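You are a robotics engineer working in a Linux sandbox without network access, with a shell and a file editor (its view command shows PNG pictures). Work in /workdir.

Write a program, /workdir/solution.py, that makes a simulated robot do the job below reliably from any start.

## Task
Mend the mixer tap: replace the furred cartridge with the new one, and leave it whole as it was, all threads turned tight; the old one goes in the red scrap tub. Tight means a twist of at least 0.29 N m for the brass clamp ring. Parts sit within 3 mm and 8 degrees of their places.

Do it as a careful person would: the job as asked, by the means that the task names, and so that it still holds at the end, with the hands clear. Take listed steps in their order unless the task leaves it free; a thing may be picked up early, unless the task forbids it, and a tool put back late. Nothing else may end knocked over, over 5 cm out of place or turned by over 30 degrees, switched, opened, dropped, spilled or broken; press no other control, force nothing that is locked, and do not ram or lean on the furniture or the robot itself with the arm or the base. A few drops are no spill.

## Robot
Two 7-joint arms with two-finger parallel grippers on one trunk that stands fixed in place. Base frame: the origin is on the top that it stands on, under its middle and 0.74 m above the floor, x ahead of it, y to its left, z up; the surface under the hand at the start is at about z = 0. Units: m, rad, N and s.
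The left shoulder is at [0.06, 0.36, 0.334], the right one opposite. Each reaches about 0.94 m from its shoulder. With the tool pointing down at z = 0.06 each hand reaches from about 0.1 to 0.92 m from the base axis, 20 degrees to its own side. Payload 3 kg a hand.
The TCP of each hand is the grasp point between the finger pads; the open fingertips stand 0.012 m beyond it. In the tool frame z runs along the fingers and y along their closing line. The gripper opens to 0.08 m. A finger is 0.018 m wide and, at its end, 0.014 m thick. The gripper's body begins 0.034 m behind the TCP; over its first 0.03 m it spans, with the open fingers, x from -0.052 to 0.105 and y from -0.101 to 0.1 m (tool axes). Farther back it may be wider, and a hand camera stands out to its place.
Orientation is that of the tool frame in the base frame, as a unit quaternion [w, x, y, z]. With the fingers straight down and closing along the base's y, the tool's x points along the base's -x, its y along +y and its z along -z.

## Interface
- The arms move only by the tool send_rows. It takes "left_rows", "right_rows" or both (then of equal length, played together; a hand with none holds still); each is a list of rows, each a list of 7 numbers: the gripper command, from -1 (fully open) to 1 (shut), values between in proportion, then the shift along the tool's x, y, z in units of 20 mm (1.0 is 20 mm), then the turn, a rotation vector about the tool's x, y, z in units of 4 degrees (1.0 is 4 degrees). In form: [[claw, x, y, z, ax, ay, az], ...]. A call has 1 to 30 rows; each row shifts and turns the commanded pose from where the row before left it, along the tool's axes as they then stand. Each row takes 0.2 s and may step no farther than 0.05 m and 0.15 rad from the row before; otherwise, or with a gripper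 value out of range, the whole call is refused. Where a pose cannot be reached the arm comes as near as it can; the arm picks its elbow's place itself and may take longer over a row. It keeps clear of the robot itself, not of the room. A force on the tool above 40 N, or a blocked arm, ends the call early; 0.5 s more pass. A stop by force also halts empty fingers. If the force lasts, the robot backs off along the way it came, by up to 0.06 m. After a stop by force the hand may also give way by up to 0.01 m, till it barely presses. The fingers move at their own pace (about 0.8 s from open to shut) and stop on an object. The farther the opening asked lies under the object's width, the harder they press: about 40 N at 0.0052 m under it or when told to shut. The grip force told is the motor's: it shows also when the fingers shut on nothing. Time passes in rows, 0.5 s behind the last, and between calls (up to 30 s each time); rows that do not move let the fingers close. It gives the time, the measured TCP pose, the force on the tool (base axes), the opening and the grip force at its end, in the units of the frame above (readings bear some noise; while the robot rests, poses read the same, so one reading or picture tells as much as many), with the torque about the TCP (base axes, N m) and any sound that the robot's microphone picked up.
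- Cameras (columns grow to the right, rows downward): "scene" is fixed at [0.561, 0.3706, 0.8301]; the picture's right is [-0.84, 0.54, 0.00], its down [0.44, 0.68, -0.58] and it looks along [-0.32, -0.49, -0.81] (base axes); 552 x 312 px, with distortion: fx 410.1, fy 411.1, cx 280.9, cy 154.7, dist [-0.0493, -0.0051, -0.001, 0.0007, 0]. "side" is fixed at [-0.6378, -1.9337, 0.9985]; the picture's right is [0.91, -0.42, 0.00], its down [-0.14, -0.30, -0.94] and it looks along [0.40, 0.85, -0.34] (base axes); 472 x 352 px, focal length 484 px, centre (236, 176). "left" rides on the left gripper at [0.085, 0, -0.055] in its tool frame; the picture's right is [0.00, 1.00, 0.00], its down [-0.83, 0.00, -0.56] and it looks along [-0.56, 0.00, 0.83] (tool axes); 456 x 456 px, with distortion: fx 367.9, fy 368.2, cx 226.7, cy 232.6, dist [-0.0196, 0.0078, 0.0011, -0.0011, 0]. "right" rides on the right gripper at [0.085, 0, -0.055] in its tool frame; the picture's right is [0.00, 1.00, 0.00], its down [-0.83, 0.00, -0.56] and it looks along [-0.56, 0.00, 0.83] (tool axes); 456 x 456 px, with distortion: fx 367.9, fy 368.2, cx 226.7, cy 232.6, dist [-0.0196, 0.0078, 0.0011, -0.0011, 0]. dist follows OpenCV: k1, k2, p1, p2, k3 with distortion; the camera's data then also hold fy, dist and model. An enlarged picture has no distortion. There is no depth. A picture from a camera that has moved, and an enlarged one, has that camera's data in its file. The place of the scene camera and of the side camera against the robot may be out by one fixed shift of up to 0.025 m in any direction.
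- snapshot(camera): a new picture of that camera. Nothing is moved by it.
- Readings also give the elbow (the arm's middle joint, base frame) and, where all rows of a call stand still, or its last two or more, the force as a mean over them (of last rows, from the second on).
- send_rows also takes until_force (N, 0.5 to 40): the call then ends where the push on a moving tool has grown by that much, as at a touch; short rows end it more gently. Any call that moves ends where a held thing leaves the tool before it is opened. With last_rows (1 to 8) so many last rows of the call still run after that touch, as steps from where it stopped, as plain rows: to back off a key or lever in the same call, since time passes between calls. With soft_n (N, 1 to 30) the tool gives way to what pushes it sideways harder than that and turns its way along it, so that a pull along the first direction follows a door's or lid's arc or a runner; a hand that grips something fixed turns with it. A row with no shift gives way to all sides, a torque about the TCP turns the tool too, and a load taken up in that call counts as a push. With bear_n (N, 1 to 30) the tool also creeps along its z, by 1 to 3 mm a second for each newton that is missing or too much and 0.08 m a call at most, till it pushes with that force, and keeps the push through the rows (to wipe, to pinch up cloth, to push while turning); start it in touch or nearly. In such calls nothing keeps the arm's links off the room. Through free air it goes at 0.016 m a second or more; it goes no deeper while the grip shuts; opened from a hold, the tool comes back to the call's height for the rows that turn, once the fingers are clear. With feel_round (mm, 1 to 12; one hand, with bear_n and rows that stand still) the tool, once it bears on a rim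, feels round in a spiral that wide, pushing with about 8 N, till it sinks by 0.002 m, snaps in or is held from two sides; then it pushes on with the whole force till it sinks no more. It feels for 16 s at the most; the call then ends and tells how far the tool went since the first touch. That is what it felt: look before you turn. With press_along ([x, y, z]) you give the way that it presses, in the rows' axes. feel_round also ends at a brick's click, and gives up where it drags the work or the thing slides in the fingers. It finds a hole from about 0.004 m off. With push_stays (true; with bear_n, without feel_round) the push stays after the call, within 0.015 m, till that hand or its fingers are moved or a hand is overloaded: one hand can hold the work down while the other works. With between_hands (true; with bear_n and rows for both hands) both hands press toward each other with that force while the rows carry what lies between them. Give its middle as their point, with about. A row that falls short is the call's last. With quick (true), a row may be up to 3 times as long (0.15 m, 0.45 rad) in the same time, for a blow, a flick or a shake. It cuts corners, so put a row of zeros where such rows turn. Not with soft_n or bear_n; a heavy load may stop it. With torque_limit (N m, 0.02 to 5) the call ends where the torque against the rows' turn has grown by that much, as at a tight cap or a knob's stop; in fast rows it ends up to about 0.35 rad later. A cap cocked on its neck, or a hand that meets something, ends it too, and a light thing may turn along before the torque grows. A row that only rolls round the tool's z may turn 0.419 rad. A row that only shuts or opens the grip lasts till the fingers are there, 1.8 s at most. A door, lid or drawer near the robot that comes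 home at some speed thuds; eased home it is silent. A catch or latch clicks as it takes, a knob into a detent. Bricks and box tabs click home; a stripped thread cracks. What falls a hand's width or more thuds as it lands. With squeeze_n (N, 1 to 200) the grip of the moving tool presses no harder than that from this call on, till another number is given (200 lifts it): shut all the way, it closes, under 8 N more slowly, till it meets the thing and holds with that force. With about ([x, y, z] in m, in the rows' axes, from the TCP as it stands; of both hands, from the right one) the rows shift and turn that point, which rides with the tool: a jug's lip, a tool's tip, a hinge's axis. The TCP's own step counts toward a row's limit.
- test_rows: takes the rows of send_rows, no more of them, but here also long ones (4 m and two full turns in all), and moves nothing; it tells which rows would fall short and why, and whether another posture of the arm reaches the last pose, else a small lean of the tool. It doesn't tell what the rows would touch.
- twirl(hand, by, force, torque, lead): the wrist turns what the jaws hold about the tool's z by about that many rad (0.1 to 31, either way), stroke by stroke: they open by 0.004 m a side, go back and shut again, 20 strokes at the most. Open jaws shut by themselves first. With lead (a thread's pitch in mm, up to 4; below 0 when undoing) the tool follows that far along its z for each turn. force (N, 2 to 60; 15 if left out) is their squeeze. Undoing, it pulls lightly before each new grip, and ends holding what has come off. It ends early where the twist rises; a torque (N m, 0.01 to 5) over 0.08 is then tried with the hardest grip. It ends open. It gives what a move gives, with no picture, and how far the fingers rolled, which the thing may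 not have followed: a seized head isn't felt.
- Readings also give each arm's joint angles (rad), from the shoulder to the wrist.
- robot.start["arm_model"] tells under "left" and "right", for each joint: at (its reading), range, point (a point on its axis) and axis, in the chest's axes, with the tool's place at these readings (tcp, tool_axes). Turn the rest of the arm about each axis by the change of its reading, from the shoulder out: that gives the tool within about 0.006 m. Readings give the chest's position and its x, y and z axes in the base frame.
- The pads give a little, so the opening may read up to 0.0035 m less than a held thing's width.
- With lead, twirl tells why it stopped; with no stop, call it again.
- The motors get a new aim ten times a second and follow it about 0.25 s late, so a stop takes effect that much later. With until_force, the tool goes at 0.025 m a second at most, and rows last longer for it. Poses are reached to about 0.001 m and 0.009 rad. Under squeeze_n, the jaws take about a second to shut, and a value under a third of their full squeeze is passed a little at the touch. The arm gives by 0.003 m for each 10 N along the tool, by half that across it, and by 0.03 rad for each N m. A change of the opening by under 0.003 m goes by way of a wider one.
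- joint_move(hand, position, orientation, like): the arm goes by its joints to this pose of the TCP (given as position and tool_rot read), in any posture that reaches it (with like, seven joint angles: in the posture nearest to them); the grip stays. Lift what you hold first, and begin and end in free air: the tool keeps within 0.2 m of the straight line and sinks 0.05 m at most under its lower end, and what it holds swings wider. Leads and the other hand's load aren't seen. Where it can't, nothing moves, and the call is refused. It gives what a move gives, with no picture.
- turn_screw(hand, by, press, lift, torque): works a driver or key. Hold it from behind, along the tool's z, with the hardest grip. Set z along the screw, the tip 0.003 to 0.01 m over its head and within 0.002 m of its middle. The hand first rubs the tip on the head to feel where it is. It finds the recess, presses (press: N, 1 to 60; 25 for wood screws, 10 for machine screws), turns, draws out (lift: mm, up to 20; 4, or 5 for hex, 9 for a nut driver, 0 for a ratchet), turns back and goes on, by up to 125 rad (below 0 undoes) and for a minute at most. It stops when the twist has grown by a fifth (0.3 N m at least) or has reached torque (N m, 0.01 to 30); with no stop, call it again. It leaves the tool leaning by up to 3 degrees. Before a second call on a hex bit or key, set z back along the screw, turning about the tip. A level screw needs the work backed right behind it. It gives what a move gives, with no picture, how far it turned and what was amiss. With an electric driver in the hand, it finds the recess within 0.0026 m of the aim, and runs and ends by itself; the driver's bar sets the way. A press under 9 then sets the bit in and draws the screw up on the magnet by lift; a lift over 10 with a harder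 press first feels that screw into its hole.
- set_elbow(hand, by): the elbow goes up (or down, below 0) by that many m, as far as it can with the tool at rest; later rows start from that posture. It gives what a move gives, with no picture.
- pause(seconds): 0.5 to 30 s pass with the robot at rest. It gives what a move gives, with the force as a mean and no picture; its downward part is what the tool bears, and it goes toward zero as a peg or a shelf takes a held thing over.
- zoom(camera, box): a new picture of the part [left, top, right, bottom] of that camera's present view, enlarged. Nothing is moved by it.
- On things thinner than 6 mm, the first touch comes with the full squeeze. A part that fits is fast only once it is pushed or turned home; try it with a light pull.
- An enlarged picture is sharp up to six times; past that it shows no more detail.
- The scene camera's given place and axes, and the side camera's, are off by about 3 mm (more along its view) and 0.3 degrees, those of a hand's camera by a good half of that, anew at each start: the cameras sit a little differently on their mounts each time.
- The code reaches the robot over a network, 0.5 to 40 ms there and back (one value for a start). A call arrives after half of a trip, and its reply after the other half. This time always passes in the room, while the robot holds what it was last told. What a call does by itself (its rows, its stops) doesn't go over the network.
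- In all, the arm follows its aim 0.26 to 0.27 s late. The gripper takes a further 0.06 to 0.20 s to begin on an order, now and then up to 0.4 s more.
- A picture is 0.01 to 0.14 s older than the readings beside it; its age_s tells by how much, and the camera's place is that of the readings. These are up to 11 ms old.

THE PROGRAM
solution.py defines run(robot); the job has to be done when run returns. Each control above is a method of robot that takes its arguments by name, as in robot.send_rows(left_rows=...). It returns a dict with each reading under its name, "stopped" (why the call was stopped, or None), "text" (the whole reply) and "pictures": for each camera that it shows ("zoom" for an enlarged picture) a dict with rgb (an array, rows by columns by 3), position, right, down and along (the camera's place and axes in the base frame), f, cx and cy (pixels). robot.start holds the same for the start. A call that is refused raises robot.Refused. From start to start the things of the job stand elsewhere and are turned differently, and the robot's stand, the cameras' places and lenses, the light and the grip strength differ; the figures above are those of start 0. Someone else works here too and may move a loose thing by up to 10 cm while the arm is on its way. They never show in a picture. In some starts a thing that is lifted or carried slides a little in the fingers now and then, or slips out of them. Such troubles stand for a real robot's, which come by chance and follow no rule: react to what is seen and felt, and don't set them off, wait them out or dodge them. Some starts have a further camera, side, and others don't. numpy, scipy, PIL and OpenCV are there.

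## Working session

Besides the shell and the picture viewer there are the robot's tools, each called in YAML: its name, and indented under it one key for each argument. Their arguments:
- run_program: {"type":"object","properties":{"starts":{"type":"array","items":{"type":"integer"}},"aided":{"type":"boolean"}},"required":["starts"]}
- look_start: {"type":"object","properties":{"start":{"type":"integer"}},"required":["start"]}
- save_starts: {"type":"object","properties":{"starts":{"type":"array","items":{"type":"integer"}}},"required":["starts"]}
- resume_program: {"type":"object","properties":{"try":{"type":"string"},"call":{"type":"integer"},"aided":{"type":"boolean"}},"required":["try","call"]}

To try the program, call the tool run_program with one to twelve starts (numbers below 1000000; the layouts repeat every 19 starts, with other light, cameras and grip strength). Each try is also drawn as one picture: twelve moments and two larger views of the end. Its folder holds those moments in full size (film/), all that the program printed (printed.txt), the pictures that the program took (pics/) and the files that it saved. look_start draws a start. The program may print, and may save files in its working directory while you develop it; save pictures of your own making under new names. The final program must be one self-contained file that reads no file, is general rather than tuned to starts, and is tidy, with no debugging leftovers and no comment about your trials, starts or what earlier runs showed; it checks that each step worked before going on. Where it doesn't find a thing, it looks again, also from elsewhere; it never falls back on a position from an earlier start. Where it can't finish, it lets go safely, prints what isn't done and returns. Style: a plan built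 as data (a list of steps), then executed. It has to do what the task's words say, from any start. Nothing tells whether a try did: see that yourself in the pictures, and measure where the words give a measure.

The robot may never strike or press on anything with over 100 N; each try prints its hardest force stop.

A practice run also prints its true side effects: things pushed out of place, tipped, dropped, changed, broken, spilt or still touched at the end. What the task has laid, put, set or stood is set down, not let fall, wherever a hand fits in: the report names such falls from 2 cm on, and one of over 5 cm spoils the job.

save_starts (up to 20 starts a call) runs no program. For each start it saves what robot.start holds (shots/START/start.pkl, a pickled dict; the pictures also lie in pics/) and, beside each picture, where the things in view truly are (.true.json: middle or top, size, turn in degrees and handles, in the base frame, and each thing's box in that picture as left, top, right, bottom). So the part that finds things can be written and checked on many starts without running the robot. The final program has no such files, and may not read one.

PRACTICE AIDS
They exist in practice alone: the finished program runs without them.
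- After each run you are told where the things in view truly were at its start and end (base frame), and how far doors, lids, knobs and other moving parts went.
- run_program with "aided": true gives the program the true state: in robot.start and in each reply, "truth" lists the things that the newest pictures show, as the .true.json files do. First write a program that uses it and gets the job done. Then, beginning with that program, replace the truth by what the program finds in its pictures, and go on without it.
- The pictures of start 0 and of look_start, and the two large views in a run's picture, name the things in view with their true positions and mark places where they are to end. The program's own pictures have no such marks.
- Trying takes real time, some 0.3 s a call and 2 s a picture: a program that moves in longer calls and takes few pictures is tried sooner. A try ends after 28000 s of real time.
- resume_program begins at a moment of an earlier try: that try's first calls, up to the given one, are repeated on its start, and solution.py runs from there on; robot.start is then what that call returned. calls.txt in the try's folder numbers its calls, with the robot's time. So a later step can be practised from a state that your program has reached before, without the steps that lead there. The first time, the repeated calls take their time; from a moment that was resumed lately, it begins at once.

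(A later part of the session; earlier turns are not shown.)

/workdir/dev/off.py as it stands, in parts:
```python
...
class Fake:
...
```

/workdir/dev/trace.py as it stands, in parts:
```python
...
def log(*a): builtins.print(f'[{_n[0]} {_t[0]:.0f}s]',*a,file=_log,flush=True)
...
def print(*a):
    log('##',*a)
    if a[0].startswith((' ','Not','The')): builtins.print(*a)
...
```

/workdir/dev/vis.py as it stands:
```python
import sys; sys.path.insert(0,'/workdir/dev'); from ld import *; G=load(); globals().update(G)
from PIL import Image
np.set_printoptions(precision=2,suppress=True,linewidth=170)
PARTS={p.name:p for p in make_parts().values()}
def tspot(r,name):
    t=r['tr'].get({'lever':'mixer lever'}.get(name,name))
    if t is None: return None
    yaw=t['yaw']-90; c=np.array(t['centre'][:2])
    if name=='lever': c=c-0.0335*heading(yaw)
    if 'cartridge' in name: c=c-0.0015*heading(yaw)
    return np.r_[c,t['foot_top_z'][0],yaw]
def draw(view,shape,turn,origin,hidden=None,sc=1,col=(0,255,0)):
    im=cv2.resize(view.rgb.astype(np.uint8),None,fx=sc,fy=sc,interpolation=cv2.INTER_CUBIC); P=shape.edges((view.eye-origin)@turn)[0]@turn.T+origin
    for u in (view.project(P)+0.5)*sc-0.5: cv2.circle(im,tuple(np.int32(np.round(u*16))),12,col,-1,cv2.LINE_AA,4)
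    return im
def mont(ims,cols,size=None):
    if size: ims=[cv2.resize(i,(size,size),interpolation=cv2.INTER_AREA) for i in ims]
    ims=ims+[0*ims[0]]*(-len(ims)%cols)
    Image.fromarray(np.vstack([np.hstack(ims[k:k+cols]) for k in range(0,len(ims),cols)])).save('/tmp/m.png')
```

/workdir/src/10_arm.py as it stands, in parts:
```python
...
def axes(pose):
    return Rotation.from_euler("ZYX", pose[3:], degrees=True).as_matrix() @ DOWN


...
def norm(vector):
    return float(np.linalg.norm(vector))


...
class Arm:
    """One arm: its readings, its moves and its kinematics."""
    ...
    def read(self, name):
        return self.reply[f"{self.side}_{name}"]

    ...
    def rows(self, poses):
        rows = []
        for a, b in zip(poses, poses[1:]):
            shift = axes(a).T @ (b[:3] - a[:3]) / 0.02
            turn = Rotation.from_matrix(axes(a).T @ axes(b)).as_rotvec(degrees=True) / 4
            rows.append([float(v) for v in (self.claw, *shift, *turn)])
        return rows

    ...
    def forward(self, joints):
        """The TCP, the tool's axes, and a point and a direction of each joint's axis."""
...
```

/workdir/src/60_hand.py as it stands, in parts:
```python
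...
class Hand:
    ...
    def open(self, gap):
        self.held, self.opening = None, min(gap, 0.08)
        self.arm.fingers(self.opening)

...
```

```bash
cd /workdir && ls; cat dev/trace.py dev/inj.py dev/sm.py dev/show.sh dev/ed.py dev/off.py; ls -d runs/* 2>/dev/null | tail -15
```

```text
__pycache__
dev
mk.sh
pics
runs
shots
solution.py
src
src_022
src_029
src_031
start0


# ======== development tracing
import builtins, pickle, time, traceback
np.set_printoptions(precision=4, suppress=True, linewidth=200)
_log=open('log.txt','w'); _T={}; _pics=[]; _tag=['']; _n=[0]; _t=[0.0]
def log(*a): builtins.print(f'[{_n[0]} {_t[0]:.0f}s]',*a,file=_log,flush=True)
_NAMES={'lever':'mixer lever'}
def print(*a):
    log('##',*a)
    if a[0].startswith((' ','Not','The')): builtins.print(*a)
def true_spot(part):
    t=_T.get(_NAMES.get(part.name,part.name))
    if t is None: return None
    yaw=t['yaw']-90; c=np.array(t['centre'][:2])
    if part.handle: c=c-0.0335*heading(yaw)
    return np.r_[c,t['foot_top_z'][0],yaw]
class _Robot:
    def __init__(s,r): s.r=r; s.start=r.start; s.Refused=r.Refused
    def __getattr__(s,name):
        def call(**k):
            try: rep=getattr(s.r,name)(**k)
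            except s.r.Refused as e: log('REFUSED',name,str(e)[:200]); raise
            _n[0]+=1; _t[0]=rep.get('time',_t[0])
            for t in rep.get('truth') or []:
                if 'tilt' not in t or 'centre' not in t: continue
                o=_T.get(t['name']); h=_job[0].hand.held
                if o and norm(np.array(o['centre'])-t['centre'])>0.006 and not(h and _NAMES.get(h.name,h.name)==t['name']) and (o['centre'][2]<0.05 or t['centre'][2]<0.05): log('MOVED',t['name'],o['centre'],'->',t['centre'],t['yaw'],'tilt',t['tilt'])
                _T[t['name']]=t
            if name in('snapshot','zoom'):
                j=_job[0]; pic=dict(list(rep['pictures'].values())[0]); pic['rgb']=cv2.imencode('.png',np.asarray(pic['rgb'],np.uint8))[1]
                with open('pics.pkl','ab') as f: pickle.dump(dict(n=_n[0],tag=_tag[0],kind=name,pic=pic,pose=j.arm.pose,gap=j.arm.gap,mount=j.hand.mount,truth=rep.get('truth'),held=j.hand.held and j.hand.held.name,foot=j.hand.foot,twist=j.hand.twist,tap=j.room.tap,tint=j.room.table_tint,spots={p.name:(p.place,p.spot) for p in j.parts.values()}),f)
            elif name=='test_rows':
                if 'fall short' in rep['text']: log('   test:',rep['text'][rep['text'].index('fall short'):][:130])
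            elif 'left_position' in rep:
                o={a:b for a,b in k.items() if not a.endswith('rows') and a not in('position','orientation','like','hand')}
                rows=k.get('left_rows',[]); w,x,y,z=rep['left_tool_rot']
                e=(Rotation.from_quat([x,y,z,w])*Rotation.from_matrix(DOWN)).as_euler('ZYX',degrees=True)
                log('    ',name[:4],len(rows),o or '',np.array(rep['left_position']),e.round(1),'F',rep.get('left_mean force',rep['left_ft_force']),'T',rep['left_wrist_torque'][2],'gap',rep['left_finger_gap'],('gf',rep['left_finger_force']) if 'squeeze_n' in k and rows[0][0]==1 else '',('STOP '+rep['stopped'][:160]) if rep['stopped'] else '',('HEARD '+str(rep['heard'])) if rep.get('heard') else '', ('q'+str(np.round(rep['left_joint angles'],1))) if len(rows)>4 and not o or name=='joint_move' else '', rep['text'][:400].replace('\n',' ') if 'feel_round' in k else '')
            return rep
        return call
_job=[None]; _init=Job.__init__
def _new(s,robot): _job[0]=s; _init(s,robot)
Job.__init__=_new
def _tr(part):
    t=_T.get(_NAMES.get(part.name,part.name)); return None if t is None else (true_spot(part),t['tilt'])
def _wrapf(name,show):
    f=globals()[name]
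    def g(*a):
        r=f(*a)
        try: log(name,*show(a,r))
        except Exception as e: log('TRACE',name,repr(e))
        return r
    globals()[name]=g
def _hand(a,r):
    v,part,pose,foot,twist=a; t=_tr(part)
    return part.name,'shift',(1000*r[0]).round(1),'seen',round(r[1],2),*(() if t is None else ('true',(1000*(axes(pose).T@(t[0][:3]-pose[:3])-foot)).round(1),round(wrap(t[0][3]-pose[3]-twist),1),'tilt',t[1]))
_wrapf('measure_in_hand',_hand)
_wrapf('recognise',lambda a,r:(a[1].name,'at',a[2][:2],'score',round(r[0],2),'lie',r[1] and a[1].lies.index(r[1]),r[2],'was',a[1].spot,'true',_T.get(_NAMES.get(a[1].name,a[1].name),{}).get('centre'),_tr(a[1])))
_wrapf('measure_on_tap',lambda a,r:(a[1].name,'rise',round(1000*r[0],1),'seen',round(r[1],2),'true',_tr(a[1])))
_wrapf('find_tub',lambda a,r:(r,_T.get('red scrap tub',{}).get('centre')))
_wrapf('adjust_tap',lambda a,r:(len(a[0]),r))
_wrapf('find_plates',lambda a,r:([(float(round(s,1)),p.round(3).tolist()) for s,p in r],))
def _tagged(cls,name):
    f=getattr(cls,name)
    def g(s,*a):
        old=_tag[0]; _tag[0]=name+''.join(' '+x.name for x in a if isinstance(x,Part))
        try: return f(s,*a)
        finally:
            _tag[0]=old
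            if name=='find_window': log('window',s.window)
    setattr(cls,name,g)
for _m in ('sees_on_tap','find','pick_up','look_for_tub','over_tub','find_window','tip_over'): _tagged(Job,_m)
_tagged(Hand,'look_at_load')
_run=run
def run(robot):
    try: _run(_Robot(robot))
    except Exception as e: log(traceback.format_exc()); builtins.print("CRASH",repr(e))


# ======== development: slips made on purpose
import random
_send=Arm.send; _rng=[None]; _left=[2]
def _slipping(s,rows,**o):
    j=_job[0]
    if _rng[0] is None: _rng[0]=random.Random(int(1e5*s.robot.start['left_position'][0])+int(1e5*s.robot.start['right_position'][1]))
    p=j.hand.held
    if s.side=='left' and p and _left[0] and not o and len(rows)>=6 and s.claw==1 and s.aim[2]>0.03 and _rng[0].random()<(0.35 if p.handle or p.height>0.05 else 0.12):
        _left[0]-=1; k=_rng[0].randrange(2,len(rows)-2)
        rows=[r if i<k else [1-(j.hand.opening+0.014)/0.04]+r[1:] for i,r in enumerate(rows)]
        _send(s,rows); _send(s,[[1,0,0,0,0,0,0]],squeeze_n=200); print('  SLIP MADE '+p.name)
    else: _send(s,rows,**o)
Arm.send=_slipping
import sys,glob,re
for d in sorted(glob.glob(f'/workdir/runs/{sys.argv[1]}_*'),key=lambda s:int(s.split('start')[1])):
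    L=open(d+'/log.txt').read().splitlines(); print('==',d.split('/')[-1]); last=None; t=[]
    for l in L:
        if '## ' in l and not re.search(r'##  |## Not|## The',l): t.append(re.match(r'\[\d+ (\d+)',l).group(1))
        s=None
        if re.search(r'##  |## Not|Traceback|Error|REFUSED',l): s=l[:150]
        elif 'STOP' in l and 'as much as was asked' not in l and 'torque' not in l and 'left the tool' not in l: s=l[:l.index('F [')][:80]+l[l.index('STOP'):][:100]
        elif 'MOVED' in l and '-v' in sys.argv: s=l[:120]
        if s and s.split(']',1)[1]!=last: print('  ',re.sub(' +',' ',s)); last=s.split(']',1)[1]
    print('   times',*t,L[-1].split(']')[0][1:],'| tests failed',sum('test:' in l for l in L))
#!/bin/bash
awk -v a=$2 -v b=$3 '{n=substr($1,2)+0; if(n>=a&&n<=b) print}' /workdir/runs/$1/log.txt | sed -E 's/STOP stopped in /STOP /; s/\(left hand\): //; s/the force on the tool changed by as much as was asked.*(HEARD.*)?/touch \1/; s/ +/ /g; s/\{.squeeze_n.: 200\}/fingers/' | cut -c1-${4:-200}
import re
def sub(f,a,b,cnt=1):
    f='/workdir/src/'+f+'.py'; s=open(f).read(); assert a in s,(f,a); open(f,'w').write(s.replace(a,b,cnt))
def subdef(f,name,new):
    f='/workdir/src/'+f+'.py'; s=open(f).read(); m=re.search(r'^( *)def '+name+r'\(',s,re.M); assert m,(f,name)
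    i=m.start(); ind=m.group(1)
    m2=re.compile(r'\n\n+(?='+ind+r'(?:def |@|# ---|class )|\S)|\n*\Z').search(s,i)
    new=new.strip('\n')
    open(f,'w').write(s[:i]+new+s[m2.start():] if new else s[:i]+s[m2.end():])
exec(open('dev/vis.py').read())
import pickle
class Fake:
    class Refused(Exception): pass
    def __init__(s): s.start=pickle.load(open('shots/0/start.pkl','rb'))
    def test_rows(s,**k): return {'text':''}
def job_at(run,idx=-1):
    P=pics(run); r=P[idx]; j=Job(Fake()); j.room.tap=r['tap']; j.room.table_tint=r['tint']; j.hand.mount=r['mount']
    T={}
    for q in P[:len(P)+idx+1 if idx<0 else idx+1]:
        for k,t in q['tr'].items():
            if 'centre' in t: T[k]=t
    t=T['red scrap tub']; j.room.tub=np.r_[t['centre'][:2],0,t['yaw']]
    for p in j.parts.values():
        p.place,p.spot=r['spots'][p.name]
    return j,P,T
runs/032_start43
runs/032_start47
runs/033_start31
runs/033_start37
runs/033_start4
runs/034_start23
runs/034_start30
runs/034_start33
runs/034_start35
runs/034_start36
runs/034_start39
runs/034_start4
runs/034_start40
runs/034_start41
runs/034_start42
```

```bash
cd /workdir && cat src/20_view.py src/30_tap.py
```

```text
# ---------------------------------------------------------------- pictures

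class View:
    """A picture with its camera's geometry. The mount is the camera's small shift (m) and turn (rad) on the hand."""

    def __init__(self, picture, mount=np.zeros(6)):
        self.picture = picture
        self.rgb = np.asarray(picture["rgb"], np.float32)
        self.focal = np.array([picture["f"], picture.get("fy") or picture["f"]])
        self.middle = np.array([picture["cx"], picture["cy"]]) - 0.5
        self.lens = np.zeros(5) if picture.get("dist") is None else np.array(picture["dist"], float)
        self.size = np.array(self.rgb.shape[1::-1])
        self.remount(mount)

    def remount(self, mount):
        given = np.column_stack([self.picture[name] for name in ("right", "down", "along")])
        self.eye = np.array(self.picture["position"]) + given @ mount[:3]
        self.axes = given @ Rotation.from_rotvec(mount[3:]).as_matrix()

    def project(self, points):
        local = (np.asarray(points) - self.eye) @ self.axes
        x, y = np.moveaxis(np.clip(local[..., :2] / np.maximum(local[..., 2:], 1e-3), -2, 2), -1, 0)
        k1, k2, p1, p2, k3 = self.lens
        r2 = x * x + y * y
        swell = 1 + r2 * (k1 + r2 * (k2 + r2 * k3))
        bent = np.stack([x * swell + 2 * p1 * x * y + p2 * (r2 + 2 * x * x),
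                         y * swell + 2 * p2 * x * y + p1 * (r2 + 2 * y * y)], axis=-1)
        return self.middle + self.focal * bent

    def on_level(self, pixels, z):
        """The points at height z that are seen at these pixels."""
        flat = (np.reshape(pixels, (-1, 1, 2)) - self.middle) / self.focal
        flat = cv2.undistortPoints(flat, np.eye(3), self.lens).reshape(-1, 2)
        rays = np.c_[flat, np.ones(len(flat))] @ self.axes.T
        return self.eye + rays * ((z - self.eye[2]) / np.minimum(rays[:, 2], -1e-3))[:, None]

    def shows(self, points, border=2):
        pixels = self.project(points)
        return np.all((pixels >= border) & (pixels <= self.size - 1 - border), axis=-1)

    def colours(self, points, image=None):
        return sample(self.rgb if image is None else image, self.project(points))

    def box_round(self, point, radius):
        """The square of the picture that holds a ball, for an enlargement."""
        half = np.clip(self.focal[0] * radius / max((point - self.eye) @ self.axes[:, 2], 0.02), 38, min(self.size) / 2)
        centre = np.clip(self.project(point), half, self.size - half)
        return [int(round(v)) for v in (*(centre - half), *(centre + half))]


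def sample(image, pixels, border=cv2.BORDER_REPLICATE):
    """The image's values at fractional pixels, for an array of pixels of any shape."""
    flat = np.asarray(pixels, np.float32).reshape(-1, 2)
    padded = np.resize(flat, (-(-len(flat) // 512), 512, 2))
    values = cv2.remap(image, padded, None, cv2.INTER_LINEAR, borderMode=border)
    return values.reshape(-1, *image.shape[2:])[:len(flat)].reshape(*np.shape(pixels)[:-1], *image.shape[2:])


def patch(centre, half, step):
    """A level square of points round a centre."""
    offsets = np.arange(-round(half / step), round(half / step) + 1) * step
    return np.asarray(centre) + np.stack(np.broadcast_arrays(offsets[:, None], offsets[None, :], 0.0), axis=-1)


def log_rgb(rgb):
    return np.moveaxis(np.log(np.maximum(rgb, 0) + 8), -1, 0)


def brightness(rgb):
    return log_rgb(rgb).mean(axis=0)


def redness(rgb):
    red, green, blue = log_rgb(rgb)
    return red - np.maximum(green, blue)


def blueness(rgb):
    red, green, blue = log_rgb(rgb)
    return blue - (red + green) / 2


def yellowness(rgb):
    red, green, blue = log_rgb(rgb)
    return np.minimum(red, green) - blue


def tint(rgb):
    red, green, blue = log_rgb(rgb)
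    return np.stack([red - green, blue - green], axis=-1)


# ---------------------------------------------------------------- finding the tap and the tub

SCREWS = np.array([[x, y, 0.017] for x in (-0.044, 0.044) for y in (-0.064, 0.064)])
DOTS = np.array([[-0.004, -0.005, 0.1653], [-0.004, 0.005, 0.1653]])
PLATE = np.array([0.12, 0.16, 0.012])
TUB = np.array([0.13, 0.1, 0.04])
TUB_FLOOR = 0.004


def placed(points, spot):
    """Points of a thing in the base frame, for the thing's spot [x, y, z, yaw]."""
    return np.asarray(points) @ turn_z(spot[3]).T + spot[:3]


def blob(image, radius):
    """How much each place stands out from its surroundings, for a blob of that radius (pixels)."""
    image = image.astype(np.float32)
    return cv2.GaussianBlur(image, (0, 0), 0.55 * radius) - cv2.GaussianBlur(image, (0, 0), 1.6 * radius)


def peaks(score, least, spacing, count):
    found = np.argwhere((score == ndimage.maximum_filter(score, spacing)) & (score > least))
    return found[np.argsort(-score[tuple(found.T)])[:count]]


def find_plates(view):
    """The likely spots of the tap's dark plate with its bright screws, up to a half turn, as (score, spot)."""
    step = 0.0015
    grid = patch(view.on_level(view.middle, SCREWS[0, 2])[0], 0.5, step)
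    light = brightness(view.colours(grid)).astype(np.float32)
    usual = np.median(light[view.shows(grid)])
    darkness = usual - cv2.medianBlur(np.uint8(light * 40), 15) / 40
    heads = grid[tuple(peaks(blob(light, 0.004 / step) * (darkness > 0.2) * view.shows(grid), 0.1, 7, 60).T)]
    plate = np.array([[x, y, PLATE[2]] for x in np.linspace(-0.052, 0.052, 9) for y in np.linspace(-0.072, 0.072, 11)])
    rim = np.array([[x, y, 0.0] for x in (-0.04, 0, 0.04) for y in (-0.095, 0.095)])
    found = []
    for first, second in permutations(heads, 2):
        for a, b in ((0, 1), (0, 2), (1, 3), (0, 3), (1, 2)):
            if abs(norm(second - first) - norm(SCREWS[b] - SCREWS[a])) < 0.004:
                yaw = bearing(second - first) - bearing(SCREWS[b] - SCREWS[a])
                spot = np.r_[(first + second) / 2 - turn_z(yaw) @ (SCREWS[a] + SCREWS[b]) / 2, yaw]
                misses = np.linalg.norm(placed(SCREWS, spot)[:, None] - heads, axis=-1).min(axis=1)
                inside = view.colours(placed(plate, spot))
                shade = np.percentile(brightness(inside), 30)
                plain = (abs(brightness(inside) - shade) < 0.17) & (np.linalg.norm(tint(inside), axis=-1) < 0.22)
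                edged = np.mean(brightness(view.colours(placed(rim, spot))) > shade + 0.25)
                score = np.sum(misses < 0.004) + 4 * plain.mean() * (shade < usual - 0.25) + 2 * edged
                found.append((score, spot))
    distinct = []
    for score, spot in sorted(found, key=lambda entry: -entry[0]):
        if score > 5 and all(norm(spot[:2] - other[:2]) > 0.01 for _, other in distinct):
            distinct.append((score, spot))
    return distinct[:4]


def centroid(grid, weights):
    return np.tensordot(weights, grid, 2) / weights.sum()


def find_screw(view, near, reach):
    """The middle of the dark recess in a bright screw head, or None."""
    step = 0.0002
    grid = patch(near, reach + 0.005, step)
    light = brightness(view.colours(grid)).astype(np.float32)
    radius = np.linalg.norm(patch((0, 0, 0), 0.006, step), axis=-1)
    model = np.select([radius < 0.002, radius < 0.005], [0.0, 1.0], 0.3).astype(np.float32)
    match = cv2.matchTemplate(light, model, cv2.TM_CCOEFF_NORMED)
    middle = grid[tuple(np.array(np.unravel_index(match.argmax(), match.shape)) + len(model) // 2)]
    if match.max() < 0.55 or not view.shows(middle, 14):
        return None
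    radius = np.linalg.norm(grid - middle, axis=-1)
    level = (light[radius < 0.001].mean() + np.percentile(light[(radius > 0.003) & (radius < 0.004)], 25)) / 2
    weights = np.clip((level - light) / 0.2 + 0.5, 0, 1) * (radius < 0.003)
    return centroid(grid, weights) if weights.sum() > 20 else None


def find_dots(view, near, reach):
    """The red and the blue dot on a lever's hub, or None."""
    step = max(0.0002, reach / 200)
    grid = patch(near, reach + 0.008, step)
    rgb = view.colours(grid)
    marks = (redness(rgb), blueness(rgb))
    scores = [blob(mark, 0.0026 / step) * view.shows(grid, 6) for mark in marks]
    reds, blues = (map(tuple, peaks(score, 0.07, int(0.004 / step), 8)) for score in scores)
    pairs = [(scores[0][red] * scores[1][blue], red, blue) for red, blue in product(reds, blues)
             if abs(norm(grid[red] - grid[blue]) - norm(DOTS[1] - DOTS[0])) < 0.0016]
    if not pairs:
        return None
    dots = []
    for mark, index in zip(marks, max(pairs)[1:]):
        radius = np.linalg.norm(grid - grid[index], axis=-1)
        inner, outer = np.median(mark[radius < 0.0015]), np.median(mark[(radius > 0.0036) & (radius < 0.005)])
        if inner - outer < 0.12:
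            return None
        dots.append(centroid(grid, np.clip((mark - outer) / (inner - outer) * 5 - 1.5, 0, 1) * (radius < 0.004)))
    return np.array(dots)


def tap_marks(view, tap):
    """The screws and dots that a view shows of a roughly known tap, as (point on the tap, pixel)."""
    found = [(screw, find_screw(view, placed(screw, tap), 0.008)) for screw in SCREWS]
    dots = find_dots(view, placed(DOTS.mean(axis=0), tap), 0.016)
    found += [] if dots is None else list(zip(DOTS, dots))
    return [(point, view.project(seen)) for point, seen in found if seen is not None]


def adjust_tap(views, tap):
    """The tap's spot and the camera's mount that best explain the marks in views from several sides."""
    marks = [(view, point, pixel) for view in views for point, pixel in tap_marks(view, tap)]
    if len(marks) < 8:
        raise Trouble("too few of the tap's screws and dots are in sight")

    def misses(state):
        for view in views:
            view.remount(state[4:])
        seen = [(view.project(placed(point, state[:4])) - pixel) / (0.001 * view.focal) for view, point, pixel in marks]
        return np.r_[np.ravel(seen), 2 * state[2] / 0.001, 2 * state[4:] / (0.0015, 0.0015, 0.002, 0.003, 0.003, 0.003)]

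    fit = least_squares(misses, np.r_[tap, np.zeros(6)], loss="soft_l1", f_scale=2.0, x_scale="jac")
    if np.median(abs(fit.fun)) > 1.5:
        raise Trouble("the views of the tap disagree")
    return fit.x[:4], fit.x[4:]


def find_tub(view):
    """The spot of the red tub (its yaw is that of the long side), or None."""
    red = ndimage.binary_opening(redness(cv2.GaussianBlur(view.rgb, (0, 0), 1.0)) > 0.25, iterations=2)
    labels, count = ndimage.label(red)
    for label in range(1, count + 1):
        corners = view.on_level(np.argwhere(labels == label)[:, ::-1], 0.8 * TUB[2])
        middle, sides, angle = cv2.minAreaRect(np.float32(corners[:, :2] * 1000))
        if np.all(abs(np.sort(sides)[::-1] / 1000 - TUB[:2]) < 0.018):
            return np.array([middle[0] / 1000, middle[1] / 1000, 0.0, angle + 90 * (sides[1] > sides[0])])
    return None
```

```bash
cd /workdir && cat > /tmp/drum.py <<'EOF'
exec(open('dev/off.py').read())
import glob,re
a=Arm(Fake(),'right')
_,_,pts,lines=a.forward(np.radians([-63,-3,0,123,0,60,0]))
print(pts[:3],lines[:3])
A,B=pts[1]-0.1*lines[1],pts[1]+0.1*lines[1]
C=np.array([[x,y,z] for x in(-0.032,0.032) for y in(-0.1,0.1) for z in(-0.04,-0.1)])
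def dist(pose):
    p=pose[:3]+C@axes(pose).T
    t=np.clip((p-A)@(B-A)/((B-A)@(B-A)),0,1)
    return np.linalg.norm(p-A-t[:,None]*(B-A),axis=1).min()
for d in sorted(glob.glob('runs/0[23]*_start*')):
    try: L=open(d+'/log.txt').read().splitlines()
    except: continue
    prev=None; rows=[]
    for l in L:
        m=re.search(r'(send|join) \d+ .*?\[([-\d. e]+)\] \[([-\d. e]+)\] F',l)
        if not m: continue
        pose=np.r_[list(map(float,m.group(2).split())),list(map(float,m.group(3).split()))]
        stop='STOP' in l and 'as much as was asked' not in l and 'torque' not in l
        dd=dist(pose)
        if dd<0.085: rows.append((round(dd,3),l.split(']')[0],pose.round(3).tolist(),stop))
    if rows:
        rows.sort(); print(d,len(rows),rows[0],[r for r in rows if r[3]])
EOF
python3 /tmp/drum.py 2>&1 | tail -40
```

```text
runs/021_start15 3 (np.float64(0.068), '[223 279s', [0.285, -0.216, 0.28, -68.0, 19.3, 0.3], False) []
runs/021_start2 1 (np.float64(0.058), '[475 622s', [0.13, -0.164, 0.201, -151.3, 0.1, 0.1], False) []
runs/021_start4 20 (np.float64(0.068), '[919 1006s', [0.28, -0.219, 0.279, -51.2, -0.1, 0.0], False) []
runs/021_start6 16 (np.float64(0.066), '[601 674s', [0.061, -0.199, 0.274, -30.8, 0.3, 0.7], False) []
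runs/022_start19 1 (np.float64(0.083), '[120 191s', [0.32, -0.26, 0.201, -97.0, -0.0, -0.3], False) []
runs/022_start20 32 (np.float64(0.071), '[615 701s', [0.06, -0.199, 0.194, -26.8, -0.3, 0.9], False) []
runs/022_start21 1 (np.float64(0.06), '[592 691s', [0.127, -0.164, 0.198, -151.1, 0.3, -0.1], False) []
runs/022_start23 18 (np.float64(0.072), '[316 332s', [0.01, -0.199, 0.198, -145.4, 0.1, -0.1], False) []
runs/022_start24 2 (np.float64(0.069), '[174 252s', [0.251, -0.182, 0.279, -50.6, 19.1, 0.3], False) []
runs/022_start25 18 (np.float64(0.065), '[670 750s', [0.061, -0.2, 0.274, -30.3, -0.0, 0.4], False) []
runs/022_start27 1 (np.float64(0.058), '[584 597s', [0.131, -0.163, 0.202, -150.6, 0.0, -0.1], False) []
runs/022_start29 3 (np.float64(0.05), '[214 267s', [0.263, -0.258, 0.279, -32.3, 19.1, -0.0], False) []
runs/022_start4 21 (np.float64(0.073), '[1221 305s', [0.01, -0.201, 0.198, -6.3, 0.2, 0.1], False) []
runs/025_start1 12 (np.float64(0.069), '[94 38s', [0.059, -0.202, 0.2, -30.0, -0.1, 0.1], False) []
runs/025_start10 1 (np.float64(0.059), '[209 300s', [0.253, -0.257, 0.178, -72.6, 0.0, 0.0], False) []
runs/025_start12 2 (np.float64(0.075), '[388 432s', [0.281, -0.189, 0.279, -68.0, 18.9, -0.1], False) []
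runs/025_start7 1 (np.float64(0.085), '[280 394s', [0.282, -0.172, 0.279, -67.2, 19.1, 0.2], False) []
runs/027_start1 7 (np.float64(0.07), '[100 43s', [0.06, -0.2, 0.199, -29.9, 0.1, -0.3], False) []
runs/027_start3 1 (np.float64(0.075), '[811 637s', [0.233, -0.214, 0.198, 150.4, 56.7, 0.1], False) []
runs/029_start19 5 (np.float64(0.059), '[261 334s', [0.247, -0.178, 0.279, -71.0, 18.8, -0.2], False) []
runs/029_start23 11 (np.float64(0.077), '[16 23s', [0.014, -0.198, 0.27, -94.8, 10.1, -0.1], False) []
runs/029_start30 8 (np.float64(0.06), '[1638 318s', [0.3, -0.279, 0.23, -79.6, 0.1, 0.2], False) []
runs/029_start31 2 (np.float64(0.083), '[200 266s', [0.097, -0.138, 0.34, -144.3, 18.8, -0.0], False) []
runs/029_start34 3 (np.float64(0.075), '[207 271s', [0.289, -0.206, 0.279, -68.0, 19.0, 0.2], False) []
runs/029_start39 10 (np.float64(0.07), '[85 40s', [0.056, -0.201, 0.2, -30.1, 0.1, 0.1], False) []
runs/029_start4 19 (np.float64(0.045), '[654 112s', [0.267, -0.228, 0.28, -41.0, 18.9, 0.2], False) [(np.float64(0.067), '[333 81s', [0.103, -0.16, 0.2, -175.0, 0.0, -0.2], True)]
runs/030_start23 17 (np.float64(0.074), '[111 98s', [0.01, -0.2, 0.199, -8.5, 0.0, 0.3], False) [(np.float64(0.076), '[40 35s', [0.154, -0.138, 0.27, 165.3, 3.8, -0.5], True)]
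runs/030_start39 10 (np.float64(0.065), '[11 27s', [0.06, -0.2, 0.27, -40.0, 10.1, 0.3], False) []
runs/030_start4 17 (np.float64(0.066), '[103 80s', [0.262, -0.198, 0.201, -60.1, -0.1, 0.3], False) []
runs/030_start42 14 (np.float64(0.073), '[61 48s', [0.011, -0.201, 0.199, -8.5, 0.2, 0.2], False) []
runs/032_start47 26 (np.float64(0.082), '[270 324s', [0.259, -0.153, 0.279, -68.7, 19.2, 0.1], False) []
runs/033_start4 30 (np.float64(0.066), '[118 80s', [0.009, -0.2, 0.3, -8.3, -0.1, 0.1], False) [(np.float64(0.066), '[38 32s', [0.12, -0.154, 0.271, 165.4, 5.4, -0.5], True)]
runs/034_start23 47 (np.float64(0.066), '[38 31s', [0.118, -0.155, 0.271, 165.3, 5.7, -0.0], False) []
runs/034_start30 3 (np.float64(0.071), '[87 113s', [0.299, -0.24, 0.199, -78.2, -0.1, 0.1], False) []
runs/034_start33 2 (np.float64(0.066), '[215 274s', [0.123, -0.148, 0.28, -12.0, 3.6, -2.6], False) []
runs/034_start36 4 (np.float64(0.072), '[217 292s', [0.213, -0.162, 0.281, -73.5, 19.2, 0.3], False) []
runs/034_start39 11 (np.float64(0.059), '[83 33s', [0.057, -0.199, 0.3, -26.2, 0.2, -0.2], False) []
runs/034_start4 19 (np.float64(0.065), '[139 113s', [0.26, -0.198, 0.2, -60.3, 0.2, 0.1], False) [(np.float64(0.068), '[38 31s', [0.117, -0.154, 0.27, 165.4, 5.3, -0.4], True)]
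runs/034_start40 7 (np.float64(0.051), '[589 728s', [0.276, -0.23, 0.279, -42.8, -0.2, 0.4], False) []
runs/034_start42 14 (np.float64(0.074), '[61 42s', [0.01, -0.2, 0.2, -8.7, 0.1, 0.2], False) []
```

```bash
cd /workdir && for r in 034_start39 034_start40 034_start42 034_start4 034_start30 022_start20 022_start23 022_start25; do echo == $r; awk '/find the tap/{f=1} /take off the lever/{f=0} f' runs/$r/log.txt | grep -E "send [0-9]+ +\[|adjust_tap" | grep -v "send 2 " | sed -E 's/ +/ /g' | cut -c1-90; done
```

```text
== 034_start39
[10 18s] send 13 [ 0.0625 -0.1968 0.4827] [-39.8 9.9 0.2] F [0.5, 0.1, -0.6] T 0.03 gap 0.
[12 22s] send 14 [ 0.0598 -0.1966 0.2694] [-90.1 10.1 -0.2] F [-0.6, -0.5, -0.3] T -0.03 g
[29 25s] send 6 [ 0.0941 -0.1472 0.3008] [-125. 7.7 0. ] F [-0.6, 1.1, 0.4] T 0.0 gap 0.07
[48 26s] adjust_tap 2 (array([ 0.0588, -0.2001, -0.0005, -0.002 ]), array([ 0.0011, 0.0007
== 034_start40
[10 19s] send 13 [ 0.014 -0.1508 0.2705] [-44.9 10.3 0.1] F [-0.2, 0.1, 0.9] T 0.03 gap 0.
[15 22s] send 7 [ 0.0148 -0.1503 0.2698] [-94.9 10.3 -0.2] F [-0.9, 0.6, 0.3] T 0.01 gap 0
[20 26s] send 7 [ 0.0153 -0.1492 0.2702] [-144.9 10. 0.3] F [0.3, -0.6, 0.1] T 0.01 gap 0.
[25 29s] send 7 [ 0.0158 -0.1495 0.2699] [164.9 9.9 -0. ] F [-0.4, -0.1, 0.8] T -0.04 gap 
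[28 30s] adjust_tap 4 (array([ 0.0096, -0.1502, 0.0001, 0.0445]), array([-0.0012, -0.0002,
== 034_start42
[10 19s] send 14 [ 0.0104 -0.1973 0.2705] [-45.1 10. -0.1] F [-0.1, -0.1, -0.6] T 0.0 gap 
[15 22s] send 7 [ 0.0105 -0.1975 0.2705] [-95.1 10.1 -0.3] F [1.0, 0.2, 0.2] T 0.02 gap 0.
[32 26s] send 6 [ 0.0497 -0.1523 0.3003] [-130.2 8. 0.2] F [-0.6, -0.2, 0.0] T 0.02 gap 0.
[37 29s] send 10 [ 0.0105 -0.1976 0.2705] [165.1 9.8 -0.2] F [-0.2, 0.8, -0.3] T -0.01 gap
[40 30s] adjust_tap 4 (array([ 0.0101, -0.2001, -0.0005, 0.0605]), array([ 0.0016, 0.0007,
== 034_start4
[10 20s] send 14 [ 0.0125 -0.1996 0.2709] [-44.7 10.1 -0.1] F [0.4, -0.1, 0.0] T -0.03 gap
[15 22s] send 7 [ 0.014 -0.199 0.27 ] [-94.7 10.1 -0.3] F [-0.6, 1.8, -0.2] T 0.0 gap 0.07
[32 26s] send 6 [ 0.0523 -0.1515 0.2995] [-129.9 7.6 0.2] F [0.3, 0.8, 0.1] T -0.02 gap 0.
[38 31s] send 24 [ 0.1172 -0.1536 0.2705] [165.4 5.3 -0.4] F [0.3, -0.2, 0.4] T 0.01 gap 0
[42 37s] send 23 [ 0.2398 -0.1003 0.3201] [-68.4 0. 0.3] F [-0.2, 0.1, 0.7] T 0.03 gap 0.0
[56 61s] send 21 [ 0.0148 -0.1986 0.2695] [-44.6 9.8 0.1] F [0.6, 0.0, 0.0] T -0.01 gap 0.
[65 64s] send 8 [ 0.0199 -0.1397 0.2991] [-95. 7.9 -0.2] F [0.2, 0.3, -0.4] T 0.02 gap 0.0
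[82 67s] send 5 [ 0.0529 -0.1527 0.3 ] [-130. 7.9 -0.1] F [0.3, 1.2, -0.1] T 0.02 gap 0.07
[89 74s] send 28 [ 0.0156 -0.1987 0.2713] [165.2 9.9 -0.1] F [0.7, 0.3, 0.0] T 0.01 gap 0.
[92 75s] adjust_tap 4 (array([ 0.0099, -0.2005, -0.0003, 0.2112]), array([-0.0002, 0.0006,
== 034_start30
[10 21s] send 13 [ 0.0114 -0.1475 0.2698] [-45.4 10. -0.1] F [0.6, 0.2, -0.5] T -0.03 gap 
[15 25s] send 7 [ 0.0128 -0.148 0.2696] [-95.5 10.2 -0.1] F [-0.8, 0.1, 0.5] T 0.04 gap 0.
[20 28s] send 7 [ 0.0129 -0.1475 0.2707] [-145.3 9.9 -0. ] F [-0.5, -0.6, -0.1] T 0.05 gap
[25 31s] send 7 [ 0.0129 -0.1479 0.2702] [164.5 10.1 0.1] F [-0.4, -0.3, 0.2] T 0.01 gap 0
[28 32s] adjust_tap 4 (array([ 0.0101, -0.1502, 0.0003, 0.0463]), array([ 0.0007, 0.001 , 
== 022_start20
[10 21s] send 13 [ 0.0612 -0.1978 0.4798] [-39.9 10.3 -0.1] F [0.4, -0.2, 0.8] T -0.01 gap
[12 24s] send 13 [ 0.0626 -0.1965 0.2693] [-90.1 9.9 0.3] F [0.9, -0.2, 0.1] T -0.03 gap 0
[29 27s] send 6 [ 0.0963 -0.1478 0.3003] [-125.2 8.1 0.3] F [0.1, 0.2, -0.2] T -0.03 gap 0
[48 28s] adjust_tap 2 (array([ 0.0588, -0.1997, -0.0001, -0.1396]), array([-0.0001, 0.0009
== 022_start23
[11 22s] send 14 [ 0.0124 -0.1976 0.2706] [-44.7 10. -0. ] F [0.0, -0.5, 0.8] T -0.01 gap 
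[16 25s] send 7 [ 0.0141 -0.1976 0.2701] [-94.7 9.9 -0.2] F [-0.3, -0.1, 0.6] T 0.04 gap 0
[33 28s] send 6 [ 0.0509 -0.1527 0.3008] [-130.1 7.9 0.1] F [0.3, -0.2, 0.1] T -0.01 gap 0
[40 36s] send 28 [ 0.012 -0.1996 0.2707] [165.2 9.9 -0.1] F [0.8, -0.8, -1.0] T 0.03 gap 0
[43 37s] adjust_tap 4 (array([ 0.0098, -0.2002, -0.0006, 0.0149]), array([ 0.0002, 0.0015,
== 022_start25
[14 20s] send 12 [ 0.017 -0.1605 0.3005] [-39.7 8.2 0.1] F [0.5, -0.2, 0.4] T -0.03 gap 0.
[23 23s] send 7 [ 0.0622 -0.1378 0.2996] [-89.9 8.3 0. ] F [0.4, 0.6, 0.3] T -0.03 gap 0.0
[40 26s] send 5 [ 0.0975 -0.1487 0.3012] [-124.7 8. -0.2] F [-0.1, -0.4, -0.3] T 0.01 gap 
[59 27s] adjust_tap 3 (array([ 0.0597, -0.2001, -0.0004, 0.1389]), array([ 0.0011, 0.0004,
```

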